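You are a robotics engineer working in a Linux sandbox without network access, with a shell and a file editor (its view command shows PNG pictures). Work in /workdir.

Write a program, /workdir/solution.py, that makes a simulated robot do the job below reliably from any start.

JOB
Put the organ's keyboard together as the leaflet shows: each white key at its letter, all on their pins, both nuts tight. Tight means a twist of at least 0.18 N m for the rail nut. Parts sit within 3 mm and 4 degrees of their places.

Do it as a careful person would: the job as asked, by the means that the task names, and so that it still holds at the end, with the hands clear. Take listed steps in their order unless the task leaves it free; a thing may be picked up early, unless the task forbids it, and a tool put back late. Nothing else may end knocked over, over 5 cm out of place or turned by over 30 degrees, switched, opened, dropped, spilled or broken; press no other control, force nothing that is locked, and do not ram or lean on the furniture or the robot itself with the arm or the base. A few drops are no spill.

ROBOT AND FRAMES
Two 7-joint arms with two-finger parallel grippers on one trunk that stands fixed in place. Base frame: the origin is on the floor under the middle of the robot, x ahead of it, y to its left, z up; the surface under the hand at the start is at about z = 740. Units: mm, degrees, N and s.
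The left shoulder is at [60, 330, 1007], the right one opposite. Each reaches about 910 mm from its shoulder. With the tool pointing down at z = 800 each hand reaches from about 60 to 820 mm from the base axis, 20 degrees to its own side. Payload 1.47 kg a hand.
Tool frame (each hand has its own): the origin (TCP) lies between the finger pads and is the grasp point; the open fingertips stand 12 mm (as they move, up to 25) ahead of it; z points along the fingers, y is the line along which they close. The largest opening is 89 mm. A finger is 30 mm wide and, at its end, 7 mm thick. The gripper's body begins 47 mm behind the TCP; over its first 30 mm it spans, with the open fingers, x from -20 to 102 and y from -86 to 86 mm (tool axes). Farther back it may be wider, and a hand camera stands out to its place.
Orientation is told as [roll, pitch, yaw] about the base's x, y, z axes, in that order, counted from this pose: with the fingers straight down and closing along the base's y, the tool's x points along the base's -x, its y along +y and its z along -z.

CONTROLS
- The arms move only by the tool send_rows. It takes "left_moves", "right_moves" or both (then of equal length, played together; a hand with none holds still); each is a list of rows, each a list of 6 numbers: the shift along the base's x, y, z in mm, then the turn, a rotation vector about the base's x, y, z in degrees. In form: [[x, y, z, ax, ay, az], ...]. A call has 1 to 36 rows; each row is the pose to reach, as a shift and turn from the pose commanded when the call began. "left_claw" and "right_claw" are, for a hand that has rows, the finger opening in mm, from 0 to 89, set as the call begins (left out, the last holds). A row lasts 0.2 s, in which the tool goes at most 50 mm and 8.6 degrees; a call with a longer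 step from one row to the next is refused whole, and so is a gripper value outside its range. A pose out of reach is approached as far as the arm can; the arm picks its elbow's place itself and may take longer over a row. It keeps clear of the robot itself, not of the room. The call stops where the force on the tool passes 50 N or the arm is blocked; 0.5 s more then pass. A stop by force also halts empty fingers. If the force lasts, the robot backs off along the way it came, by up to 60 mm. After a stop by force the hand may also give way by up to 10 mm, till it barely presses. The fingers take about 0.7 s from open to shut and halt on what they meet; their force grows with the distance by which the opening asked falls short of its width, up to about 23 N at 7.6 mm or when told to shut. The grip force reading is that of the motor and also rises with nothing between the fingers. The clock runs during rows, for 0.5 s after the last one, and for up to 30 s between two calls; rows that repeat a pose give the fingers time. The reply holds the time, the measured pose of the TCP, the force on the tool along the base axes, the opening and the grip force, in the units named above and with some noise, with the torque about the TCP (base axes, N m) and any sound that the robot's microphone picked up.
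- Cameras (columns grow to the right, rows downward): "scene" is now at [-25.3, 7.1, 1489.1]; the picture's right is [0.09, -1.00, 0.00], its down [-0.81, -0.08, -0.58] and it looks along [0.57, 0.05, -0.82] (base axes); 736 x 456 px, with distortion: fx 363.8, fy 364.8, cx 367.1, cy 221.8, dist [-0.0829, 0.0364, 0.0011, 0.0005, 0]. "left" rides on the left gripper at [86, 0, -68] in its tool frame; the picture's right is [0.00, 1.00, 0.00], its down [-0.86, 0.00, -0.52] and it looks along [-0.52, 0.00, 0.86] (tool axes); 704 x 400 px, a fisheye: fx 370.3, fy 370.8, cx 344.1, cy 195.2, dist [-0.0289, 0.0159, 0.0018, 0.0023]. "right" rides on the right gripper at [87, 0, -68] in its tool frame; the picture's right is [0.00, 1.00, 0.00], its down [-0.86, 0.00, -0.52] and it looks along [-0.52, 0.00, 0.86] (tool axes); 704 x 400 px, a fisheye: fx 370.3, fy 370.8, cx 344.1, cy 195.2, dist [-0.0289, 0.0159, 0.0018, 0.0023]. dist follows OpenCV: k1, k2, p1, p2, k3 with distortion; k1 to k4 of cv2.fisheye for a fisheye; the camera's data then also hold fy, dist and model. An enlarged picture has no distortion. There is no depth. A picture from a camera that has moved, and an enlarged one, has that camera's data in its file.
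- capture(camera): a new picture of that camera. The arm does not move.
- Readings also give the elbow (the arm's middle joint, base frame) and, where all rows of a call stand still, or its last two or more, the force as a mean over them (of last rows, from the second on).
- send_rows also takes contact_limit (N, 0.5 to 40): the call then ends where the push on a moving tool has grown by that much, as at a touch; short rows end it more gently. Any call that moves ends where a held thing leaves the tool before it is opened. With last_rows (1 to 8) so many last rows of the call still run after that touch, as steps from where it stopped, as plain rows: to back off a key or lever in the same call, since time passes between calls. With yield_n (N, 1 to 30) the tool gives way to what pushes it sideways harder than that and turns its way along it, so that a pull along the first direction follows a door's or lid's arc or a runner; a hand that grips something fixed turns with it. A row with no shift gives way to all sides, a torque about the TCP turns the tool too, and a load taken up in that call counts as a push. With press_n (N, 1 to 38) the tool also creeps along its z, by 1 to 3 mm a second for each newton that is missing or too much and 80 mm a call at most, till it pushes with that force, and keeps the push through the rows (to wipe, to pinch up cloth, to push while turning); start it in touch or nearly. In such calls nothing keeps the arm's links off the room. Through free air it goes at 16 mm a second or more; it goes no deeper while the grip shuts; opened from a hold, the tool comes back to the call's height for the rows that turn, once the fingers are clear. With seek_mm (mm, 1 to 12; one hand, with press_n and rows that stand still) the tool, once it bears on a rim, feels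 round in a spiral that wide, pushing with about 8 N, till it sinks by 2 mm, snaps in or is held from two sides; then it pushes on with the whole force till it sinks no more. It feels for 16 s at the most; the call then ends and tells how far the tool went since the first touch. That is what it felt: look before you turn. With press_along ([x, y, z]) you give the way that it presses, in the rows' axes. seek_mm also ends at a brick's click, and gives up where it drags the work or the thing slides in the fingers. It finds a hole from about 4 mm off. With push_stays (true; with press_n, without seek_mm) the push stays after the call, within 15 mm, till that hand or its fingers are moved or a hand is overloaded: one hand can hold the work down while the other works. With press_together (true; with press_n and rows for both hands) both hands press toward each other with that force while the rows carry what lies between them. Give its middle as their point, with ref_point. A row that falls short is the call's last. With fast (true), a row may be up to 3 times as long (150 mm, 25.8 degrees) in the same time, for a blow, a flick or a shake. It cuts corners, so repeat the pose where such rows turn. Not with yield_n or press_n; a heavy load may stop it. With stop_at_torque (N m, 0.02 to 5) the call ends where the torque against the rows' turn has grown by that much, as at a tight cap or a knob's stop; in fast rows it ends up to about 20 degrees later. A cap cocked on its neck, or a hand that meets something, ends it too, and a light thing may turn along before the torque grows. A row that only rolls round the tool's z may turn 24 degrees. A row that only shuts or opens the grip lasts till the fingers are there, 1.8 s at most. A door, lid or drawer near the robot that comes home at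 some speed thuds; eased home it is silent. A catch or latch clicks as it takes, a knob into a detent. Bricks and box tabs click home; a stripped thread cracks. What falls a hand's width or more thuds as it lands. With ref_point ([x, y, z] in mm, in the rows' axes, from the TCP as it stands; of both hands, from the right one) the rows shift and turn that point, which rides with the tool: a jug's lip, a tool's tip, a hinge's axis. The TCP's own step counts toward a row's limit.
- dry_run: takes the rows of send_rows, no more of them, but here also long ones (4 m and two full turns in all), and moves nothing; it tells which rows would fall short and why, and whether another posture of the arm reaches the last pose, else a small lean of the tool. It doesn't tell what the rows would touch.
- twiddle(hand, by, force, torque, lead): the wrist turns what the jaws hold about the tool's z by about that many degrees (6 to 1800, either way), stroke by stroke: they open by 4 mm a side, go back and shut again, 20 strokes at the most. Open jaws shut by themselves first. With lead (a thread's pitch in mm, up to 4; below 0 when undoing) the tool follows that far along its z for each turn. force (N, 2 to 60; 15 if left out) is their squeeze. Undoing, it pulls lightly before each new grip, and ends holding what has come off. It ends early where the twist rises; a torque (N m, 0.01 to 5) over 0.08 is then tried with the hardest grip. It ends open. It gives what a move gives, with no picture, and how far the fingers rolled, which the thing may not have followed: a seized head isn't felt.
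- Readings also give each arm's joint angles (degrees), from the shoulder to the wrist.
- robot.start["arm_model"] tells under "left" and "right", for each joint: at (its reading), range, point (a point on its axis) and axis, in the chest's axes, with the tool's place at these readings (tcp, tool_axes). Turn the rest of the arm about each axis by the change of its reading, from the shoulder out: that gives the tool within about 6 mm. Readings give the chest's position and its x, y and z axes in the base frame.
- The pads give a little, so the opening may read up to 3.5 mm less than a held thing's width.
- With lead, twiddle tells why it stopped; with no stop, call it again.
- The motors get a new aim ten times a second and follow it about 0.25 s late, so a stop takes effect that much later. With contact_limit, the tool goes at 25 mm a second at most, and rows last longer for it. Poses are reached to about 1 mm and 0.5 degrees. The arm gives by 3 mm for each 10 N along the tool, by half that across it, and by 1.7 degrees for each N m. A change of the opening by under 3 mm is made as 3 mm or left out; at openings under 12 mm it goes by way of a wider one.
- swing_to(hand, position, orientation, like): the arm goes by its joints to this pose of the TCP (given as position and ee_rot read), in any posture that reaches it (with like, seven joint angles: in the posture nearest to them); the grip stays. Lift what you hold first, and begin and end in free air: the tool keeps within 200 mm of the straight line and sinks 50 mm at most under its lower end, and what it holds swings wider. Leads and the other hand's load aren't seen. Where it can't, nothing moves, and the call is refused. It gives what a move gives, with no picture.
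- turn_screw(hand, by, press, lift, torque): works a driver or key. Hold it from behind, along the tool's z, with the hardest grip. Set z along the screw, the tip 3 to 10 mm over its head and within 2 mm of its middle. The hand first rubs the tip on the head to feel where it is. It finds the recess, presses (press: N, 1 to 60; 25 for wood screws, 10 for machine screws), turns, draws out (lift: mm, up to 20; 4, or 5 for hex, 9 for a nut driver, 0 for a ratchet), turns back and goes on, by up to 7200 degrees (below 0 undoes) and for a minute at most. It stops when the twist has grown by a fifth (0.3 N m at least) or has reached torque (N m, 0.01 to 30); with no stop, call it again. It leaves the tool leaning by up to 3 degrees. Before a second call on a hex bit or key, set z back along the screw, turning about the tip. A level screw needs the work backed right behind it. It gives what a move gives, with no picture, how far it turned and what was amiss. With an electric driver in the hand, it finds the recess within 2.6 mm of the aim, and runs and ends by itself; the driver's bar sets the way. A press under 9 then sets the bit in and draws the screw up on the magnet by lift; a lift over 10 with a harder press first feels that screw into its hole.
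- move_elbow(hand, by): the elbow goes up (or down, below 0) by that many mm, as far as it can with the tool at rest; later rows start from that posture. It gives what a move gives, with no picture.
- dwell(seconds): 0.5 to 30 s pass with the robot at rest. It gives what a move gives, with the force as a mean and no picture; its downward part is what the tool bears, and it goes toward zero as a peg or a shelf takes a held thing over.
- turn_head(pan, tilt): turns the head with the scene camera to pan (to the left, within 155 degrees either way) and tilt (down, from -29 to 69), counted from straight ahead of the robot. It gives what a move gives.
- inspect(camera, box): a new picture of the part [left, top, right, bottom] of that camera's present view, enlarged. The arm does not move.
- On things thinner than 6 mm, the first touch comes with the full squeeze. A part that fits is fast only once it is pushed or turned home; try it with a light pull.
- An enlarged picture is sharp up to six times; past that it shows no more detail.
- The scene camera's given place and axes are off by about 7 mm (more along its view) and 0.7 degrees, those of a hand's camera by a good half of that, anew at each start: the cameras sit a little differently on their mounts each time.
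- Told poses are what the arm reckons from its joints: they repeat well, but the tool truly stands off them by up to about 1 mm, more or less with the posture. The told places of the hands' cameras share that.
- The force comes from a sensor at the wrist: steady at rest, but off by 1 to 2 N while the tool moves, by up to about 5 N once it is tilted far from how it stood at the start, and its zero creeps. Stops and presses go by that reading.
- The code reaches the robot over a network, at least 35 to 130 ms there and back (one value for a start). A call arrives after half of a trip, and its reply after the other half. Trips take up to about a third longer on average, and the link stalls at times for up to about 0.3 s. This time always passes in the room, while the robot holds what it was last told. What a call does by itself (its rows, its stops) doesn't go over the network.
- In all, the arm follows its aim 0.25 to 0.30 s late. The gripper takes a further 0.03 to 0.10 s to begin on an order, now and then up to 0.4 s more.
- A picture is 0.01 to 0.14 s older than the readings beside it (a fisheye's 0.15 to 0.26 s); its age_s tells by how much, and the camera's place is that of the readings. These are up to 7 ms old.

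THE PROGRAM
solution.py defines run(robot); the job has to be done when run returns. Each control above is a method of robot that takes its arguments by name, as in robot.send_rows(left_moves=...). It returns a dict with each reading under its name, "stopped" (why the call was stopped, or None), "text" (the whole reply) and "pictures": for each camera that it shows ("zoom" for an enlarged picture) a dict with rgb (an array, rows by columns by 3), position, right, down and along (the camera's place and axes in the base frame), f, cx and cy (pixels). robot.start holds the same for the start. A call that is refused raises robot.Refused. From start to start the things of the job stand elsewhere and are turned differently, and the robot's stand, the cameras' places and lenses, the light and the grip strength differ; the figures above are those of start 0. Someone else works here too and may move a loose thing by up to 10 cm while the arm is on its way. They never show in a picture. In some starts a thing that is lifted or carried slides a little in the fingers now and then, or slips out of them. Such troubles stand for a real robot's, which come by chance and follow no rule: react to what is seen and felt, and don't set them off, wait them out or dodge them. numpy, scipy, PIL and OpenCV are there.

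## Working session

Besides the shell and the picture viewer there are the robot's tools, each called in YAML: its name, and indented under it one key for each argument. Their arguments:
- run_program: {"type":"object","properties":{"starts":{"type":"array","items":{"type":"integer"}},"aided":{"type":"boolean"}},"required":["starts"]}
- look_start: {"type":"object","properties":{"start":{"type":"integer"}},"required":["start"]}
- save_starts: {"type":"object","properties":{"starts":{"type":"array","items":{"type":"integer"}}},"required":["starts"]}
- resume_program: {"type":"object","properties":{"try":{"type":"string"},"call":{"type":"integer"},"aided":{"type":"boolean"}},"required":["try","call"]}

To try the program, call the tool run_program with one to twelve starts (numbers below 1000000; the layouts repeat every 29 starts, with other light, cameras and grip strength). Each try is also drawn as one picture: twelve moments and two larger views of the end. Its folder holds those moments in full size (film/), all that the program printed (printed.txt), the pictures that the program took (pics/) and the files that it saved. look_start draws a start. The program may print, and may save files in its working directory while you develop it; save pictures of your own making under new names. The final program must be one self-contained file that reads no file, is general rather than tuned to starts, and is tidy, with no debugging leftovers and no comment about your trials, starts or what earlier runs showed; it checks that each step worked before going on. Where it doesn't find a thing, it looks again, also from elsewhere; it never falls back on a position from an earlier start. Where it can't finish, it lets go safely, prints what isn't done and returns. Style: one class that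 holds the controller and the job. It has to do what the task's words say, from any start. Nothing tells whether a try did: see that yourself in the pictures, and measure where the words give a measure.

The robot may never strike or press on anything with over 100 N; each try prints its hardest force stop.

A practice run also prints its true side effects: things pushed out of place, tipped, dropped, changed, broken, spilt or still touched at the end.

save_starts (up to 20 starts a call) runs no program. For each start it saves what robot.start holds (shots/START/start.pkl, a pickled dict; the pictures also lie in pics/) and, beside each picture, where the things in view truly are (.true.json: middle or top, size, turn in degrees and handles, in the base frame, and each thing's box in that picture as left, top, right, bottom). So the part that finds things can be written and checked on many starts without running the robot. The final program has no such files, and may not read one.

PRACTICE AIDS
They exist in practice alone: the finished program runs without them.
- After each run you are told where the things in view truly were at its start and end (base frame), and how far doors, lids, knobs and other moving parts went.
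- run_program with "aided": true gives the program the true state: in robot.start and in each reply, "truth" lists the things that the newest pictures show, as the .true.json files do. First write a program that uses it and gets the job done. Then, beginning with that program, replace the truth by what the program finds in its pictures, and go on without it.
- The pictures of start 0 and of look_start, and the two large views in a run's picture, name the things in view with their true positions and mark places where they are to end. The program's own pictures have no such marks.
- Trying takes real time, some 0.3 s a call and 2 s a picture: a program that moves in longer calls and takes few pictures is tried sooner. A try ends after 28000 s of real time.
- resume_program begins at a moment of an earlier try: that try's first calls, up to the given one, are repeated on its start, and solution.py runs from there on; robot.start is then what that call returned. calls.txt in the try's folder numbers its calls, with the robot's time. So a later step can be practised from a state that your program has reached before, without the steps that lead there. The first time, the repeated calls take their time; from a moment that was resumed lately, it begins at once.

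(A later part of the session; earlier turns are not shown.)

View /workdir/tmp/a.jpg

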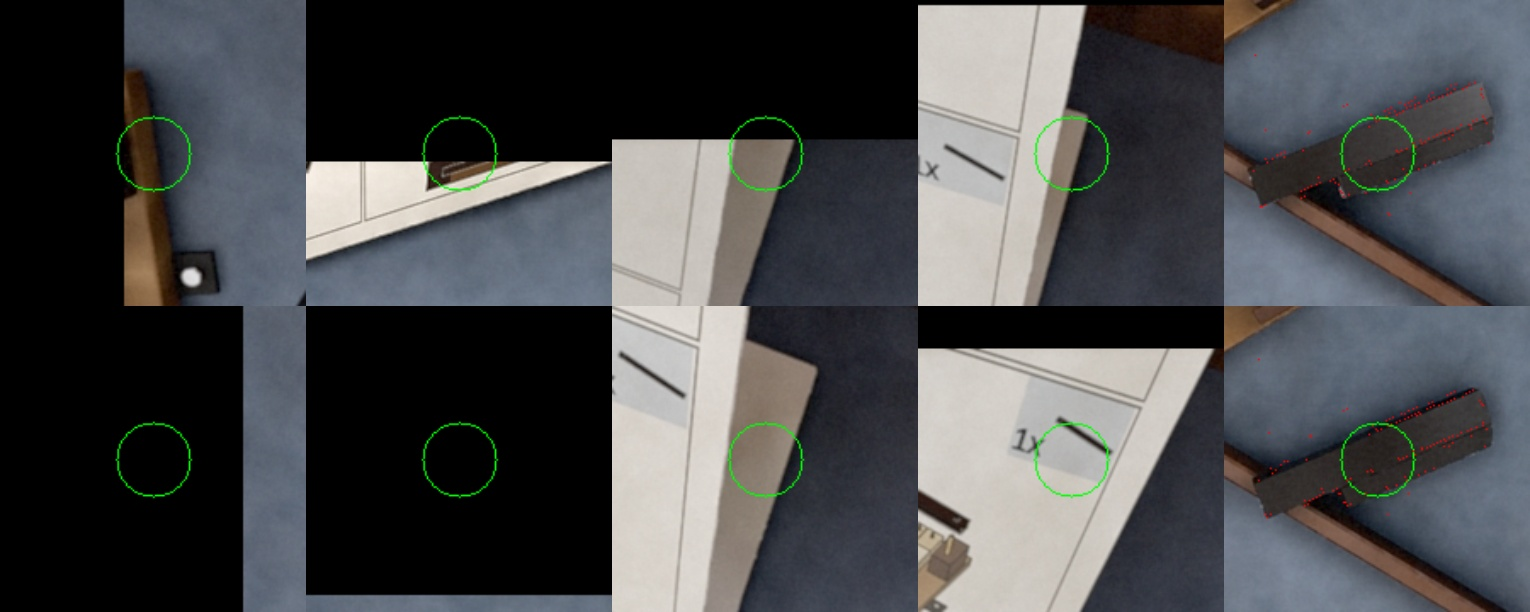

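```bash
cd /workdir; cat src/a_geometry.py src/b_models.py
```

```text
"""Assembles the organ's keyboard: white keys, black keys, front strip, rail and two nuts.

The head camera finds the parts, the hand cameras measure them by fitting edge models to the
pictures, and every part is checked on its seat before the next one is fetched.
Poses are 4 x 4 matrices; units are mm, degrees, N and N m.
"""
import bisect
import contextlib
import functools
import itertools
from collections import Counter
from types import SimpleNamespace as Record

import cv2
import numpy as np
from scipy import ndimage, optimize
from scipy.spatial import ConvexHull, KDTree
from scipy.spatial.transform import Rotation

Trouble = RuntimeError


# ---------------------------------------------------------------- geometry

def frame(shift=(0, 0, 0), turn=(0, 0, 0)):
    pose = np.eye(4)
    pose[:3, :3] = Rotation.from_rotvec(turn, degrees=True).as_matrix()
    pose[:3, 3] = shift
    return pose


def flat(x=0.0, y=0.0, z=0.0, yaw=0.0):
    return frame((x, y, z), (0, 0, yaw))


def from_axes(position, x_axis, y_axis, z_axis):
    u, _, vt = np.linalg.svd(np.array([x_axis, y_axis, z_axis], float).T)
    pose = frame(position)
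    pose[:3, :3] = u @ vt
    return pose


def inverse(pose):
    return np.linalg.inv(pose)


def carry(pose, points):
    return np.asarray(points, float) @ pose[:3, :3].T + pose[:3, 3]


def shifted(pose, shift):
    return frame(shift) @ pose


def raised(pose, height):
    return shifted(pose, (0, 0, height))


def turn_of(pose):
    return Rotation.from_matrix(pose[:3, :3]).as_rotvec(degrees=True)


def yaw_of(pose):
    return np.degrees(np.arctan2(pose[1, 0], pose[0, 0]))


def step_between(start, end):
    """Shift and rotation vector from start to end, in the base's axes."""
    return np.r_[end[:3, 3] - start[:3, 3], turn_of(end @ inverse(start))]


def apart(first, second):
    step = step_between(first, second)
    return np.linalg.norm(step[:3]), np.linalg.norm(step[3:])


def nudged(pose, change, pivot):
    """The pose after a small shift and a turn about pivot, all in its own axes."""
    return pose @ frame(pivot + change[:3], change[3:]) @ frame(-pivot)


def unit(vector):
    return vector / np.linalg.norm(vector, axis=-1, keepdims=True)


def span(low, high, step):
    return np.linspace(low, high, int(np.ceil((high - low) / step)) + 1)


def around(reach, step):
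    return span(-reach, reach, step)


# ---------------------------------------------------------------- models

def ring(outline, z):
    return np.c_[np.array(outline, float), np.full(len(outline), z)]


def rectangle(x0, x1, y0, y1):
    return [(x0, y0), (x1, y0), (x1, y1), (x0, y1)]


def polygon(x, y, radius, sides=12):
    angles = (np.arange(sides) + 0.5) * 2 * np.pi / sides
    return np.c_[x + radius * np.cos(angles), y + radius * np.sin(angles)]


def loop(points):
    return list(zip(points, np.roll(points, -1, axis=0)))


def prism(outline, z0, z1):
    low, high = ring(outline, z0), ring(outline, z1)
    return loop(low) + loop(high) + list(zip(low, high))


def block(x0, x1, y0, y1, z0, z1):
    return np.r_[ring(rectangle(x0, x1, y0, y1), z0), ring(rectangle(x0, x1, y0, y1), z1)]


def skin(low, high, spacing):
    """Points all over a box, each with the outward direction of its face."""
    rows = []
    for axis, side in itertools.product(range(3), (-1, 1)):
        ranges = [span(a, b, spacing) for a, b in zip(low, high)]
        ranges[axis] = [(low if side < 0 else high)[axis]]
        rows += [(*point, *side * np.eye(3)[axis]) for point in itertools.product(*ranges)]
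    return np.array(rows)


def upward(points):
    return np.c_[points, np.tile((0, 0, 1), (len(points), 1))]


def make_shape(edges, solids, spacing=4.0):
    """Edge points to fit, convex solids that hide things, and boxes and skin points that collide."""
    points, directions = [np.zeros((0, 3))], [np.zeros((0, 3))]
    for start, end in edges:
        length = np.linalg.norm(end - start)
        if length > 1:
            count = max(1, round(1.6 * np.sqrt(length)))
            points.append(np.linspace(start, end, count + 2)[1:-1])
            directions.append(np.tile((end - start) / length, (count, 1)))
    low = np.array([solid.min(0) for solid in solids])
    high = np.array([solid.max(0) for solid in solids])
    return Record(points=np.concatenate(points), directions=np.concatenate(directions),
                  solids=solids, planes=[ConvexHull(solid).equations for solid in solids],
                  centres=(low + high) / 2, halves=(high - low) / 2, corners=np.concatenate(solids),
                  middle=(low.min(0) + high.max(0)) / 2, size=high.max(0) - low.min(0),
                  skin=np.concatenate([skin(a, b, spacing) for a, b in zip(low, high)]))


def top_side(shape, pose):
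    """Points on those faces of a thing that look up."""
    return carry(pose, shape.skin[shape.skin[:, 3:] @ pose[2, :3] > 0.3, :3])


def distances(points, shape, pose):
    """How far points are from the boxes round a thing's solids."""
    outside = np.maximum(abs(carry(inverse(pose), points)[:, None] - shape.centres) - shape.halves, 0)
    return np.sqrt(np.einsum('ijk,ijk->ij', outside, outside).min(1))


def white_key(head_middle, tail):
    """Origin under the rear hole, x from head to tail; tail is half the tail's width."""
    right, left = head_middle - 11.25, head_middle + 11.25
    outline = np.array([(-161, right), (-111.7, right), (-111.7, -tail), (10, -tail),
                        (10, tail), (-111.7, tail), (-111.7, left), (-161, left)])
    wood = ring([(-26.5, -tail), (10, -tail), (10, tail), (-26.5, tail)], 17.7)
    edges = (loop(ring(np.minimum(outline, (-26.5, 99)), 18.4)) + loop(ring(outline, 0))
             + list(zip(ring(outline, 0), ring(outline, 17.7))) + list(zip(wood, wood[1:]))
             + loop(ring(rectangle(-2.4, 2.4, -2, 2), 17.7)))
    return make_shape(edges, [block(-161, -111.7, right, left, 0, 18.4),
                              block(-161, -26.5, -tail, tail, 0, 18.4),
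                              block(-30, 10, -tail, tail, 0, 17.7)])


def black_key():
    foot, top = ring(rectangle(-110.2, -27.8, -5.3, 5.3), 17.8), ring(rectangle(-106, -28, -4.95, 4.95), 28.9)
    edges = (prism(rectangle(-110, 9.8, -5.87, 5.87), 0, 17.8) + loop(top) + list(zip(foot, top))
             + loop(ring(rectangle(-2.5, 2.5, -2.2, 2.2), 17.8)))
    return make_shape(edges, [block(-110, 9.8, -5.87, 5.87, 0, 17.8), np.r_[foot, top]])


def rail():
    edges = prism(rectangle(-126, 126, -8.8, 8.8), 0, 11.7)
    for x in (-112.3, 112.3):
        edges += loop(ring(polygon(x, 0, 4.1), 11.7))
    return make_shape(edges, [block(-126, 126, -8.8, 8.8, 0, 11.7)])


def strip():
    return make_shape(prism(rectangle(-110, 110, -5, 5), 0, 22), [block(-110, 110, -5, 5, 0, 22)])


def nut():
    knob, collar, hole = (polygon(0, 0, radius) for radius in (12.7, 7.5, 3.1))
    edges = [edge for outline, z in ((knob, 5), (knob, 16), (hole, 16), (collar, 0), (hole, 0))
             for edge in loop(ring(outline, z))]
    shape = make_shape(edges, [np.r_[ring(knob, 5), ring(knob, 16)], np.r_[ring(collar, 0), ring(collar, 5)]])
    shape.skin = shape.skin[np.hypot(*shape.skin[:, :2].T) < 13.5]
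    return shape


def bed():
    """Origin at table level under the middle of the rear pins, x away from the player."""
    edges = prism(rectangle(-183.6, 29.4, -127.6, 127.6), 0, 12)
    solids = [block(-183.6, 29.4, -127.6, 127.6, 0, 12), block(-91, -68, -149, 149, 0, 7)]
    for x0, x1 in ((-156, -76), (-14.5, 14)):
        edges += loop(ring(rectangle(x0, x1, -96, 96), FELT))
        solids.append(block(x0, x1, -96, 96, 12, FELT))
    front_post = [(-181.8, 98.5), (-174.6, 98.5), (-174.6, 110.7), (-163.3, 110.7),
                  (-163.3, 98.5), (-156.2, 98.5), (-156.2, 125.8), (-181.8, 125.8)]
    for side in (1, -1):
        edges += prism(np.multiply(front_post, (1, side)), 12, 34.4)
        edges += prism(np.multiply(rectangle(-31.7, 15.7, 98.7, 125.7), (1, side)), 12, POST_TOP)
        solids += [solid * (1, side, 1) for solid in (
            block(-181.8, -174.6, 98.5, 125.8, 12, 34.4), block(-163.3, -156.2, 98.5, 125.8, 12, 34.4),
            block(-181.8, -156.2, 110.7, 125.8, 12, 34.4), block(-31.7, 15.7, 98.7, 125.7, 12, POST_TOP),
            block(STUD_X - 3, STUD_X + 3, STUD_Y - 3, STUD_Y + 3, POST_TOP, STUD_TOP))]
    shape = make_shape(edges, solids, spacing=6)
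    pins = [ring([(x, y) for y in around(87, 4)], z) for x, z in ((0, PIN_TOP), (-90, 32), (-128, 32))]
    studs = [(STUD_X, y, z) for y in (-STUD_Y, STUD_Y) for z in span(POST_TOP, STUD_TOP, 5)]
    shape.skin = np.r_[shape.skin, upward(np.concatenate([*pins, studs]))]
    return shape


def leaflet():
    """Origin in the middle of its foot; it leans back along x."""
    face = np.array([(0, -210, 0), (0, 210, 0), (148, 210, 258), (148, -210, 258)], float)
    shape = make_shape(loop(face), [np.r_[face, face + (3, 0, 0)]], spacing=500)
    shape.skin = upward([(148 * u, y, 258 * u) for u in span(0, 1, 0.035) for y in around(210, 10)])
    return shape


def tips_ahead(opening):
    """How far the fingertips stand ahead of the TCP."""
    return np.sqrt(60 ** 2 - (opening / 2 - 7.5) ** 2) - 34.9


@functools.lru_cache(maxsize=None)
def gripper(opening):
    tip, pad = tips_ahead(opening), opening / 2
    finger = [block(-15, 15, pad, pad + 7.5, tip - 9, tip), block(-15, 15, pad, pad + 13, tip - 25, tip - 9),
              block(-15, 15, pad, pad + 26, tip - 45, tip - 25), block(-20, 20, pad, pad + 45, -77, -20)]
    body = [block(-30, 30, -60, 60, -200, -47), block(65, 108, -22, 22, -105, -47),
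            block(-65, -30, -22, 22, -122, -78), block(-50, 50, -50, 50, -300, -120)]
    shape = make_shape([], finger + [solid * (1, -1, 1) for solid in finger] + body, spacing=12)
    shape.planes = shape.planes[:9]
    return shape


TABLE = 740.0
FELT, PIN_TOP, POST_TOP, RAIL_TOP, THREAD_TOP, STUD_TOP = 21.5, 46.5, 41.6, 53.3, 60.0, 73.5
STUD_X, STUD_Y = -15.9, 111.9
BED, LEAFLET = bed(), leaflet()

# White keys by letter: y of the rear pin and half the tail's width. The shape tells the letter.
WHITE_KEYS = {'C': (86.78, 6.73), 'D': (58.75, 6.73), 'E': (30.72, 6.73), 'F': (16.85, 6.15),
              'G': (-10.04, 6.15), 'A': (-36.95, 6.15), 'B': (-63.85, 6.15), 'wide C': (-82.25, 11.25)}
BLACK_PINS = (72.76, 44.74, 3.4, -23.5, -50.4)

# Each kind of part: its shape, and where along it the fingers may take it, the steadiest place first.
KINDS = {name: Record(shape=white_key(82.25 - 23.5 * place - pin, tail),
                      holds=(-80, -68, -92, -55, -42, -25, -8, -140))
         for place, (name, (pin, tail)) in enumerate(WHITE_KEYS.items())}
KINDS.update(
    black=Record(shape=black_key(), holds=(-60, -72, -46, -88, -98, -8, 2)),
    strip=Record(shape=strip(), holds=(0, 25, -25, 50, -50, 75, -75, 95, -95)),
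    rail=Record(shape=rail(), holds=(0, 25, -25, 50, -50, 75, -75, 105, -105)),
    nut=Record(shape=nut(), holds=(0,)))


# ---------------------------------------------------------------- the arms

SHOULDERS = {'left': np.array([60, 330, 1007.0]), 'right': np.array([60, -330, 1007.0])}
OTHER = {'left': 'right', 'right': 'left'}
DOWN = np.diag([-1.0, 1.0, -1.0, 1.0])
HAND_CAMERA = from_axes((86, 0, -68), (0, 1, 0), (-0.8565, 0, -0.516), (-0.516, 0, 0.8565))
MOST_STRETCH, MOST_TWIST = 646, 166


def arm_plane(hand, position, pointing):
    """The outward direction across the tool, and how far the arm is stretched."""
    wrist = position - 247 * pointing - SHOULDERS[hand]
    along = wrist @ pointing
    across = wrist - along * pointing
    return unit(across), np.hypot(along, np.linalg.norm(across) - 76)


def twist_of(hand, tool):
    """The last joint's share of a tool pose: 0 with the camera outward."""
    outward, _ = arm_plane(hand, tool[:3, 3], tool[:3, 2])
    return np.degrees(np.arctan2(np.cross(outward, tool[:3, 0]) @ tool[:3, 2], outward @ tool[:3, 0]))


def stretch_of(hand, tool):
    return arm_plane(hand, tool[:3, 3], tool[:3, 2])[1]


def bend_of(hand, tool):
    """How far the wrist is from straight, where it turns wildly. A backward bend lies beyond that and counts as 0."""
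    outward, stretch = arm_plane(hand, tool[:3, 3], tool[:3, 2])
    x, y, z = unit(tool[:3, 3] - 247 * tool[:3, 2] - 76 * outward - SHOULDERS[hand])
    slope = np.arccos(min(1, (351 ** 2 + stretch ** 2 - 298 ** 2) / (2 * 351 * stretch))) - np.arcsin(z)
    forearm = flat(yaw=np.degrees(np.arctan2(y, x))) @ frame(turn=(0, np.degrees(slope) + 12.7, 0))
    along, aside, up = tool[:3, 2] @ forearm[:3, :3]
    return np.degrees(np.arctan2(np.hypot(aside, min(up, 0)), along))


def reaches(hand, tool, spare=6):
    return stretch_of(hand, tool) < MOST_STRETCH - spare and abs(twist_of(hand, tool)) < MOST_TWIST - spare


def tool_pose(hand, position, pointing, twist):
    outward, _ = arm_plane(hand, position, pointing)
    x_axis = Rotation.from_rotvec(pointing * twist, degrees=True).apply(outward)
    return from_axes(position, x_axis, np.cross(pointing, x_axis), pointing)


def resting(hand):
    return tool_pose(hand, SHOULDERS[hand] + (200, 0, 230), DOWN[:3, 2], 0)


def glide(hand, start, end, stride=40.0):
    """Poses along a straight way, turning the wrist through the middle of its range."""
    twists = twist_of(hand, start), twist_of(hand, end)
    count = max(1, int(np.ceil(apart(start, end)[0] / stride)))
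    while True:
        poses = [start]
        for u in np.arange(1, count) / count:
            blend = start * (1 - u) + end * u
            poses.append(tool_pose(hand, blend[:3, 3], unit(blend[:3, 2]), np.interp(u, (0, 1), twists)))
        poses.append(end)
        widest = max(apart(a, b)[1] for a, b in zip(poses, poses[1:]))
        if widest < 8:
            return poses[1:]
        count = max(count + 1, int(count * widest / 8))
```

```bash
cd /workdir; cat src/c_vision.py src/d_finding.py
```

```text
# ---------------------------------------------------------------- fitting models to pictures

def make_view(picture, hands=()):
    """An undistorted picture, its camera, and the grippers that may be in it as (shape, pose)."""
    return Record(rgb=np.asarray(picture['rgb'], np.float32), f=picture['f'], hands=hands,
                  centre=np.array([picture['cx'], picture['cy']]),
                  pose=from_axes(picture['position'], picture['right'], picture['down'], picture['along']))


def stitch(views, f):
    """One picture from several that were taken from one place; later ones lie on top."""
    whole = views[0]
    size = np.ceil(np.array(whole.rgb.shape[1::-1]) * f / whole.f).astype(int)
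    result = Record(rgb=np.zeros((size[1], size[0], 3), np.float32), f=f, hands=whole.hands,
                    centre=whole.centre * f / whole.f, pose=whole.pose)
    for view in views:
        warp = np.c_[np.eye(2) * f / view.f, result.centre - view.centre * f / view.f]
        inside = np.pad(np.ones(np.subtract(view.rgb.shape[:2], 6), np.uint8), 3)
        covered = cv2.warpAffine(inside, warp, size, flags=cv2.INTER_NEAREST) > 0
        result.rgb[covered] = cv2.warpAffine(view.rgb, warp, size, flags=cv2.INTER_CUBIC)[covered]
    result.rgb.clip(0, 255, out=result.rgb)
    return result


def to_pixels(view, in_camera):
    return view.f * in_camera[..., :2] / np.maximum(in_camera[..., 2:], 1) + view.centre


def project(view, points):
    return to_pixels(view, carry(inverse(view.pose), points))


def on_level(view, pixels, z):
    rays = np.c_[(np.asarray(pixels, float) - view.centre) / view.f, np.ones(len(pixels))] @ view.pose[:3, :3].T
    return view.pose[:3, 3] + rays * (z - view.pose[2, 3]) / np.minimum(rays[:, 2:], -1e-3)


def sample(image, pixels):
    pixels = pixels.astype(np.float32)
    return cv2.remap(image, pixels[..., 0], pixels[..., 1], cv2.INTER_LINEAR, borderMode=cv2.BORDER_REPLICATE)


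def in_picture(view, pixels, border=0):
    return ((pixels >= border) & (pixels < np.subtract(view.rgb.shape[1::-1], border + 1))).all(-1)


def hidden(view, points, things):
    """Which points lie behind the solids of the things, given as (shape, pose)."""
    covered = np.zeros(len(points), bool)
    for shape, pose in things:
        back = inverse(pose)
        local, eye = carry(back, points), carry(back, view.pose[:3, 3])
        for planes in shape.planes:
            depth = local @ planes[:, :3].T + planes[:, 3] + 0.15
            slope = (eye - local) @ planes[:, :3].T
            cut = -depth / np.where(abs(slope) < 1e-9, 1e-9, slope)
            enter, leave = np.where(slope < 0, cut, 0).max(1), np.where(slope >= 0, cut, 1).min(1)
            covered |= np.maximum(enter, 0) < np.minimum(leave, 1)
    return covered


def visible_edges(view, shape, pose, blockers):
    points = carry(pose, shape.points)
    seen = in_picture(view, project(view, points), 4) & (carry(inverse(view.pose), points)[:, 2] > 20)
    seen[seen] = ~hidden(view, points[seen], [(shape, pose), *view.hands, *blockers])
    return shape.points[seen], shape.directions[seen]


def edge_normals(view, to_camera, points, directions):
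    pixels = to_pixels(view, carry(to_camera, points))
    tangents = unit(to_pixels(view, carry(to_camera, points + 0.1 * directions)) - pixels + 1e-12)
    return pixels, tangents, tangents[:, ::-1] * (1, -1)


def edge_maps(rgb, blur):
    """How edge-like each pixel is, for eight directions of the edge's normal."""
    smooth = cv2.GaussianBlur(rgb, (0, 0), 1)
    light = smooth.mean(2) + 25
    dx, dy = (cv2.Sobel(smooth, -1, *order, scale=1 / 8) for order in ((1, 0), (0, 1)))
    xx, xy, yy = (dx * dx).sum(2), (dx * dy).sum(2), (dy * dy).sum(2)
    strength = np.sqrt(xx + yy) / light
    strength = strength ** 2 / (strength ** 2 + 0.07 ** 2)
    angle = np.arctan2(2 * xy, xx - yy) / 2
    return np.array([cv2.GaussianBlur(strength * np.cos(angle - k * np.pi / 8) ** 12, (0, 0), blur)
                     for k in range(8)], np.float32)


def search(views, shape, pose, blockers, offsets):
    """The pose whose edges match best among all combinations of six lists of offsets."""
    shifts = np.array(list(itertools.product(*offsets[:3])), float)
    turns = np.array(list(itertools.product(*offsets[3:])), float)
    stride = max([np.diff(values[:2])[0] for values in offsets[:3] if len(values) > 1] + [1])
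    scores = np.zeros((len(turns), len(shifts)))
    for view in views:
        points, directions = visible_edges(view, shape, pose, blockers)
        if len(points) < 8:
            continue
        every = slice(None, None, max(1, len(points) // 130))
        points, directions = points[every], directions[every]
        to_camera = inverse(view.pose) @ pose
        normals = edge_normals(view, to_camera, points, directions)[2]
        bins = np.rint(np.arctan2(normals[:, 1], normals[:, 0]) * 8 / np.pi).astype(int) % 8
        moved = (shifts @ to_camera[:3, :3].T).astype(np.float32)[:, None]
        turned = [carry(nudged(to_camera, np.r_[0, 0, 0, turn], shape.middle), points) for turn in turns]
        pixels = np.array([to_pixels(view, moved + each) for each in turned], np.float32)
        pixels = np.rint(pixels).clip(0, np.subtract(view.rgb.shape[1::-1], 1)).astype(np.int32)
        (left, top), (right, bottom) = pixels.min((0, 1, 2)), pixels.max((0, 1, 2))
        scale = view.f / np.linalg.norm(carry(to_camera, points.mean(0)))
        maps = edge_maps(view.rgb[top:bottom + 1, left:right + 1], max(1.0, 0.5 * stride * scale))
        scores += maps[bins, pixels[..., 1] - top, pixels[..., 0] - left].mean(2)
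    if not scores.any():
        return pose
    turn, shift = np.unravel_index(scores.argmax(), scores.shape)
    return nudged(pose, np.r_[shifts[shift], turns[turn]], shape.middle)


def nearest_edges(view, pixels, tangents, normals, reach):
    """Sub-pixel distance along each normal to a picture edge, and that edge's weight."""
    steps = np.arange(-reach - 2, reach + 2.1, 0.5)
    across = pixels[:, None] + steps[:, None] * normals[:, None]
    profile = np.mean([sample(view.rgb, across + k * tangents[:, None]) for k in range(-2, 3)], axis=0)
    slope = 2 * np.linalg.norm(ndimage.gaussian_filter1d(profile, 1.4, axis=1, order=1), axis=2)
    contrast = slope / (ndimage.gaussian_filter1d(profile.mean(2), 3, axis=1) + 30)
    peaks = (slope >= np.roll(slope, 1, 1)) & (slope > np.roll(slope, -1, 1)) & (abs(steps) <= reach)
    merit = np.where(peaks & (contrast > 0.025), np.sqrt(contrast) * np.exp(-(steps / reach) ** 2), 0)
    row, best = np.arange(len(pixels)), merit.argmax(1).clip(1, len(steps) - 2)
    before, peak, after = (slope[row, best + k] for k in (-1, 0, 1))
    distance = steps[best] + 0.25 * ((before - after) / np.minimum(before - 2 * peak + after, -1e-6)).clip(-1, 1)
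    return distance, np.minimum(contrast[row, best] / 0.1, 1) * (merit.max(1) > 0)


def edge_errors(view, shape, pose, points, directions, reach):
    """For model edge points: the distance to the picture's edge, its weight, and how the pose changes it."""
    to_camera = inverse(view.pose) @ pose
    pixels, tangents, normals = edge_normals(view, to_camera, points, directions)
    local = carry(to_camera, points)
    pull = np.c_[normals, -(normals * local[:, :2]).sum(1) / local[:, 2]] * view.f / local[:, 2:]
    pull = pull @ to_camera[:3, :3]
    jacobian = np.c_[pull, np.radians(np.cross(points - shape.middle, pull))]
    return *nearest_edges(view, pixels, tangents, normals, reach), jacobian


def fit(views, shape, pose, blockers, leeway, reaches=(6, 4, 3, 2, 2), expected=None):
    """Refines a pose on the pictures' edges. Leeway is its likely error from the expected pose.

    Returns the pose, the share of the visible model edges that the pictures bear out,
    and how many edge points were visible.
    """
    expected = pose if expected is None else expected
    stiffness = np.diag(1 / np.square(leeway))
    for index, reach in enumerate((*reaches, 2)):
        if index in (0, len(reaches) - 1):
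            edges = [(view, *visible_edges(view, shape, pose, blockers)) for view in views]
        errors = [edge_errors(view, shape, pose, points, directions, reach)
                  for view, points, directions in edges if len(points) >= 8]
        if not errors:
            return Record(pose=pose, support=0.0, seen=0)
        distance, weight, jacobian = (np.concatenate(column) for column in zip(*errors))
        if index == len(reaches):
            return Record(pose=pose, support=np.mean(weight * np.exp(-(distance / 0.9) ** 2)), seen=len(weight))
        weight = weight / (1 + (distance / (0.25 * reach)) ** 2) / 1.5
        drift = inverse(pose) @ expected
        drift = np.r_[carry(drift, shape.middle) - shape.middle, turn_of(drift)]
        change = np.linalg.solve(stiffness + jacobian.T @ (jacobian * weight[:, None]),
                                 stiffness @ drift + jacobian.T @ (weight * distance))
        pose = nudged(pose, change, shape.middle)


# ---------------------------------------------------------------- finding things on the table

CELL = 3.0
GRID = np.stack(np.meshgrid(np.arange(150, 1250, CELL), np.arange(-900, 1000, CELL), indexing='ij'), -1)
PART_LEVEL = TABLE + 16
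ON_TABLE = (8, 8, 1.5, 0.4, 0.4, 5)
STILL = (0,)


def top_view(view, z):
    points = np.dstack([GRID, np.full(GRID.shape[:2], z)])
    pixels = project(view, points)
    return sample(cv2.GaussianBlur(view.rgb, (0, 0), 1), pixels), in_picture(view, pixels)


def cells(points):
    """Column and row of points in a top view."""
    return np.rint((np.asarray(points)[..., :2] - GRID[0, 0]) / CELL)[..., ::-1].astype(np.int32)


def blobs(mask, opening):
    """The connected pieces of a mask that are at least opening cells wide, largest first."""
    mask = cv2.morphologyEx(mask.astype(np.uint8), cv2.MORPH_OPEN, np.ones((opening, opening), np.uint8))
    count, labels, stats, _ = cv2.connectedComponentsWithStats(mask)
    return (labels == label for label in sorted(range(1, count), key=lambda label: -stats[label, 4]))


def shadow_of(view, things, z, margin):
    """The cells of a top view at height z that the things cover in the picture."""
    mask = np.zeros(GRID.shape[:2], np.uint8)
    for shape, pose in things:
        for solid in shape.solids:
            ahead = carry(inverse(view.pose) @ pose, solid)
            ahead = ahead[ahead[:, 2] > 10]
            if len(ahead):
                corners = on_level(view, to_pixels(view, ahead), z).clip(-5000, 5000)
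                cv2.fillConvexPoly(mask, cv2.convexHull(cells(corners)), 1)
    return cv2.dilate(mask, np.ones((2 * margin + 1,) * 2, np.uint8)) > 0


def tones(rgb, seen):
    """Lightness and warmth as logarithms against the blue table top nearby, and where that top is."""
    logs = np.log(rgb + 8)
    light, warmth = logs.mean(2), logs[..., 0] - logs[..., 2]
    bare = seen & (warmth < min(-0.05, 0.4 * np.percentile(warmth[seen], 10)))
    if bare.sum() < 100:
        raise Trouble('the table top is not in view')
    bare &= abs(light - np.median(light[bare])) < 0.9
    weight = cv2.blur(bare.astype(np.float32), (51, 51)) + 1e-3
    light, warmth = (tone - (cv2.blur(tone * bare, (51, 51)) + 1e-3 * np.median(tone[bare])) / weight
                     for tone in (light, warmth))
    return light, warmth, bare


def find_table(view):
    """The table top's lowest and highest x and y."""
    top = GRID[next(blobs(tones(*top_view(view, TABLE))[2], 5))]
    return np.percentile(top, 0.3, axis=0), np.percentile(top, 99.7, axis=0)


def find_bed(view):
    rgb, seen = top_view(view, TABLE + FELT)
    red = seen & (rgb[..., 0] > 2.2 * rgb[..., 1]) & (rgb[..., 0] > 50)
    red = cv2.morphologyEx(red.astype(np.uint8), cv2.MORPH_CLOSE, np.ones((5, 5), np.uint8))
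    for felt in itertools.islice(blobs(red, 7), 6):
        (x, y), sides, angle = cv2.minAreaRect(GRID[felt].astype(np.float32))
        if abs(max(sides) - 190) < 30 and abs(min(sides) - 78) < 25:
            pose = flat(x, y, TABLE, (angle + 45) % 90 - 45) @ flat(116)
            pose = search([view], BED, pose, [], (around(9, 1.5), around(9, 1.5), around(12, 4), STILL, STILL, around(3, 1)))
            found = fit([view], BED, pose, [], (10, 10, 10, 1, 1, 2))
            if found.support > 0.3:
                return found.pose
    raise Trouble('the organ is not in view')


def find_leaflet(view, bed_pose):
    rgb, seen = top_view(view, TABLE)
    light, warmth, _ = tones(rgb, seen)
    behind = (GRID[..., 0] > bed_pose[0, 3] - 80) & (abs(GRID[..., 1] - bed_pose[1, 3]) < 480)
    paper = (seen & behind & (light > 0.5) & (warmth < 0.9)).astype(np.uint8)
    paper = ndimage.binary_fill_holes(cv2.morphologyEx(paper, cv2.MORPH_CLOSE, np.ones((3, 3), np.uint8)))
    blank = Record(**{**vars(view), 'rgb': cv2.morphologyEx(view.rgb, cv2.MORPH_CLOSE, np.ones((9, 9), np.uint8))})
    for sheet in itertools.islice(blobs(paper, 9), 2):
        points = GRID[sheet]
        left, right = (points[np.argmax(points @ (-1, side))] for side in (0.7, -0.7))
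        pose = flat(*(left + right) / 2, TABLE, np.degrees(np.arctan2(right[0] - left[0], left[1] - right[1])))
        if abs(np.linalg.norm(left - right) - LEAFLET.size[1]) < 70:
            offsets = around(24, 3), around(24, 3), STILL, STILL, STILL, around(6, 1)
            pose = search([blank], LEAFLET, pose, [(BED, bed_pose)], offsets)
            return fit([blank], LEAFLET, pose, [(BED, bed_pose)], (10, 10, 3, 0.5, 2, 3)).pose
    raise Trouble('the leaflet is not in view')


def best_bar(evidence, length, width):
    """Where and how turned a bar covers most evidence: share, x, y, yaw."""
    best, half = (0, 0, 0, 0), int(length / 2 / CELL) + 2
    evidence = cv2.GaussianBlur(evidence.astype(np.float32), (0, 0), 1)
    for yaw in range(0, 180, 5) if length > 2 * width else STILL:
        along, across = np.tensordot(flat(yaw=-yaw)[:2, :2], np.mgrid[-half:half + 1, -half:half + 1] * CELL, 1)
        kernel = ((abs(along) <= length / 2) & (abs(across) <= width / 2)).astype(np.float32)
        _, share, _, (column, row) = cv2.minMaxLoc(cv2.filter2D(evidence, -1, kernel / kernel.sum()))
        best = max(best, (share, *GRID[row, column], yaw))
    return best


def match(view, names, middle, blockers, reach, leeway=ON_TABLE):
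    """Fits each of the named kinds round a pose of their middle; best first."""
    along, across, swing = reach
    offsets = around(along, 1.5), around(across, 1.5), STILL, STILL, STILL, around(swing, 1.5)
    fits = []
    for name in names:
        shape = KINDS[name].shape
        pose = search([view], shape, middle @ frame(-shape.middle * (1, 1, 0)), blockers, offsets)
        found = fit([view], shape, pose, blockers, leeway)
        found.name = name
        fits.append(found)
    return sorted(fits, key=lambda found: -found.support)


def middle_of(name, pose):
    return pose @ frame(KINDS[name].shape.middle * (1, 1, 0))


def centre_of(part):
    return carry(part.pose, KINDS[part.name].shape.middle)


def stands_on_table(pose):
    return pose[2, 2] > 0.998 and abs(pose[2, 3] - TABLE) < 4


def near_each_other(part, other):
    return distances(top_side(KINDS[part.name].shape, part.pose)[::7], KINDS[other.name].shape, other.pose).min() < 40


def solids_of(parts):
    return [(KINDS[part.name].shape, part.pose) for part in parts]


def find_alike(view, names, count, evidence, blockers):
    """Up to count parts of kinds that look alike, tried where the evidence for them is strongest."""
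    length = min(KINDS[name].shape.size[0] for name in names)
    width = 20 if length < 50 else 11
    evidence, found = evidence.copy(), []
    for _ in range(2 * count + 3):
        share, x, y, yaw = best_bar(evidence, length, width)
        if share < (0.3 if len(found) < count else 0.8):
            break
        guesses = [flat(x, y, TABLE, yaw + turn) for turn in ((0, 180) if 100 < length < 200 else STILL)]
        reach = (30, 18, 4.5) if length > 200 else (15, 13.5, 6)
        best = max((match(view, names, guess, blockers + solids_of(found), reach)[0] for guess in guesses),
                   key=lambda each: each.support)
        covered = shadow_of(view, solids_of([best]), PART_LEVEL, 0)
        if best.support > 0.42 and covered.any() and evidence[covered].mean() > 0.25:
            found.append(best)
            evidence[shadow_of(view, solids_of([best]), PART_LEVEL, 2)] = 0
        else:
            ends = cells(carry(guesses[0], [(-length / 2, 0, 0), (length / 2, 0, 0)])).tolist()
            cv2.line(evidence, *ends, 0, int(width / CELL) + 3)
    return sorted(found, key=lambda each: -each.support)[:count]


def ramp(tone, low, high):
    return np.clip((tone - low) / (high - low), 0, 1).astype(np.float32)


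def table_top(view, things, table):
    """The top view's tones, how unlike the bare table each cell looks, and the cells that no known thing covers."""
    rgb, seen = top_view(view, PART_LEVEL)
    light, warmth, _ = tones(rgb, seen)
    inside = ((GRID > table[0] + 15) & (GRID < table[1] - 15)).all(2)
    return Record(light=light, warmth=warmth,
                  foreign=np.maximum(ramp(abs(light), 0.1, 0.5), ramp(abs(warmth), 0.08, 0.35)),
                  free=seen & inside & ~shadow_of(view, [*view.hands, *things], PART_LEVEL, 2))


def find_parts(view, wanted, things, table):
    """The parts of the names wanted that stand upright on the table, and points on whatever else stands about."""
    top = table_top(view, things, table)
    free, foreign = top.free, top.foreign
    brown = ramp(top.warmth, 0.35, 0.65) * ramp(top.light, 0.4, 0.1)
    looks = ((WHITE_KEYS, ramp(top.light, 0.25, 0.55)), (('rail', 'strip'), brown),
             (('black',), foreign * (1 - 0.6 * brown) * ramp(top.light, 0.3, 0.1)), (('nut',), foreign))
    parts, bulky = [], np.zeros_like(free)
    for names, evidence in looks:
        if 'nut' in names:
            bulky = functools.reduce(np.logical_or, blobs(free & (foreign > 0.7), 16), bulky)
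            free &= ~ndimage.binary_dilation(bulky, iterations=6)
        alike = [name for name in wanted if name in names]
        if alike:
            parts += find_alike(view, sorted(set(alike)), len(alike), evidence * free, things + solids_of(parts))
            free &= ~shadow_of(view, solids_of(parts), PART_LEVEL, 2)
    return parts, ring(GRID[::2, ::2][bulky[::2, ::2]], TABLE + 75)


def odd_patches(view, things, table):
    """Points on each patch of the table that is neither bare nor a known thing, the largest first."""
    top = table_top(view, things, table)
    return [ring(GRID[patch], PART_LEVEL) for patch in itertools.islice(blobs(top.free & (top.foreign > 0.6), 3), 12)]
```

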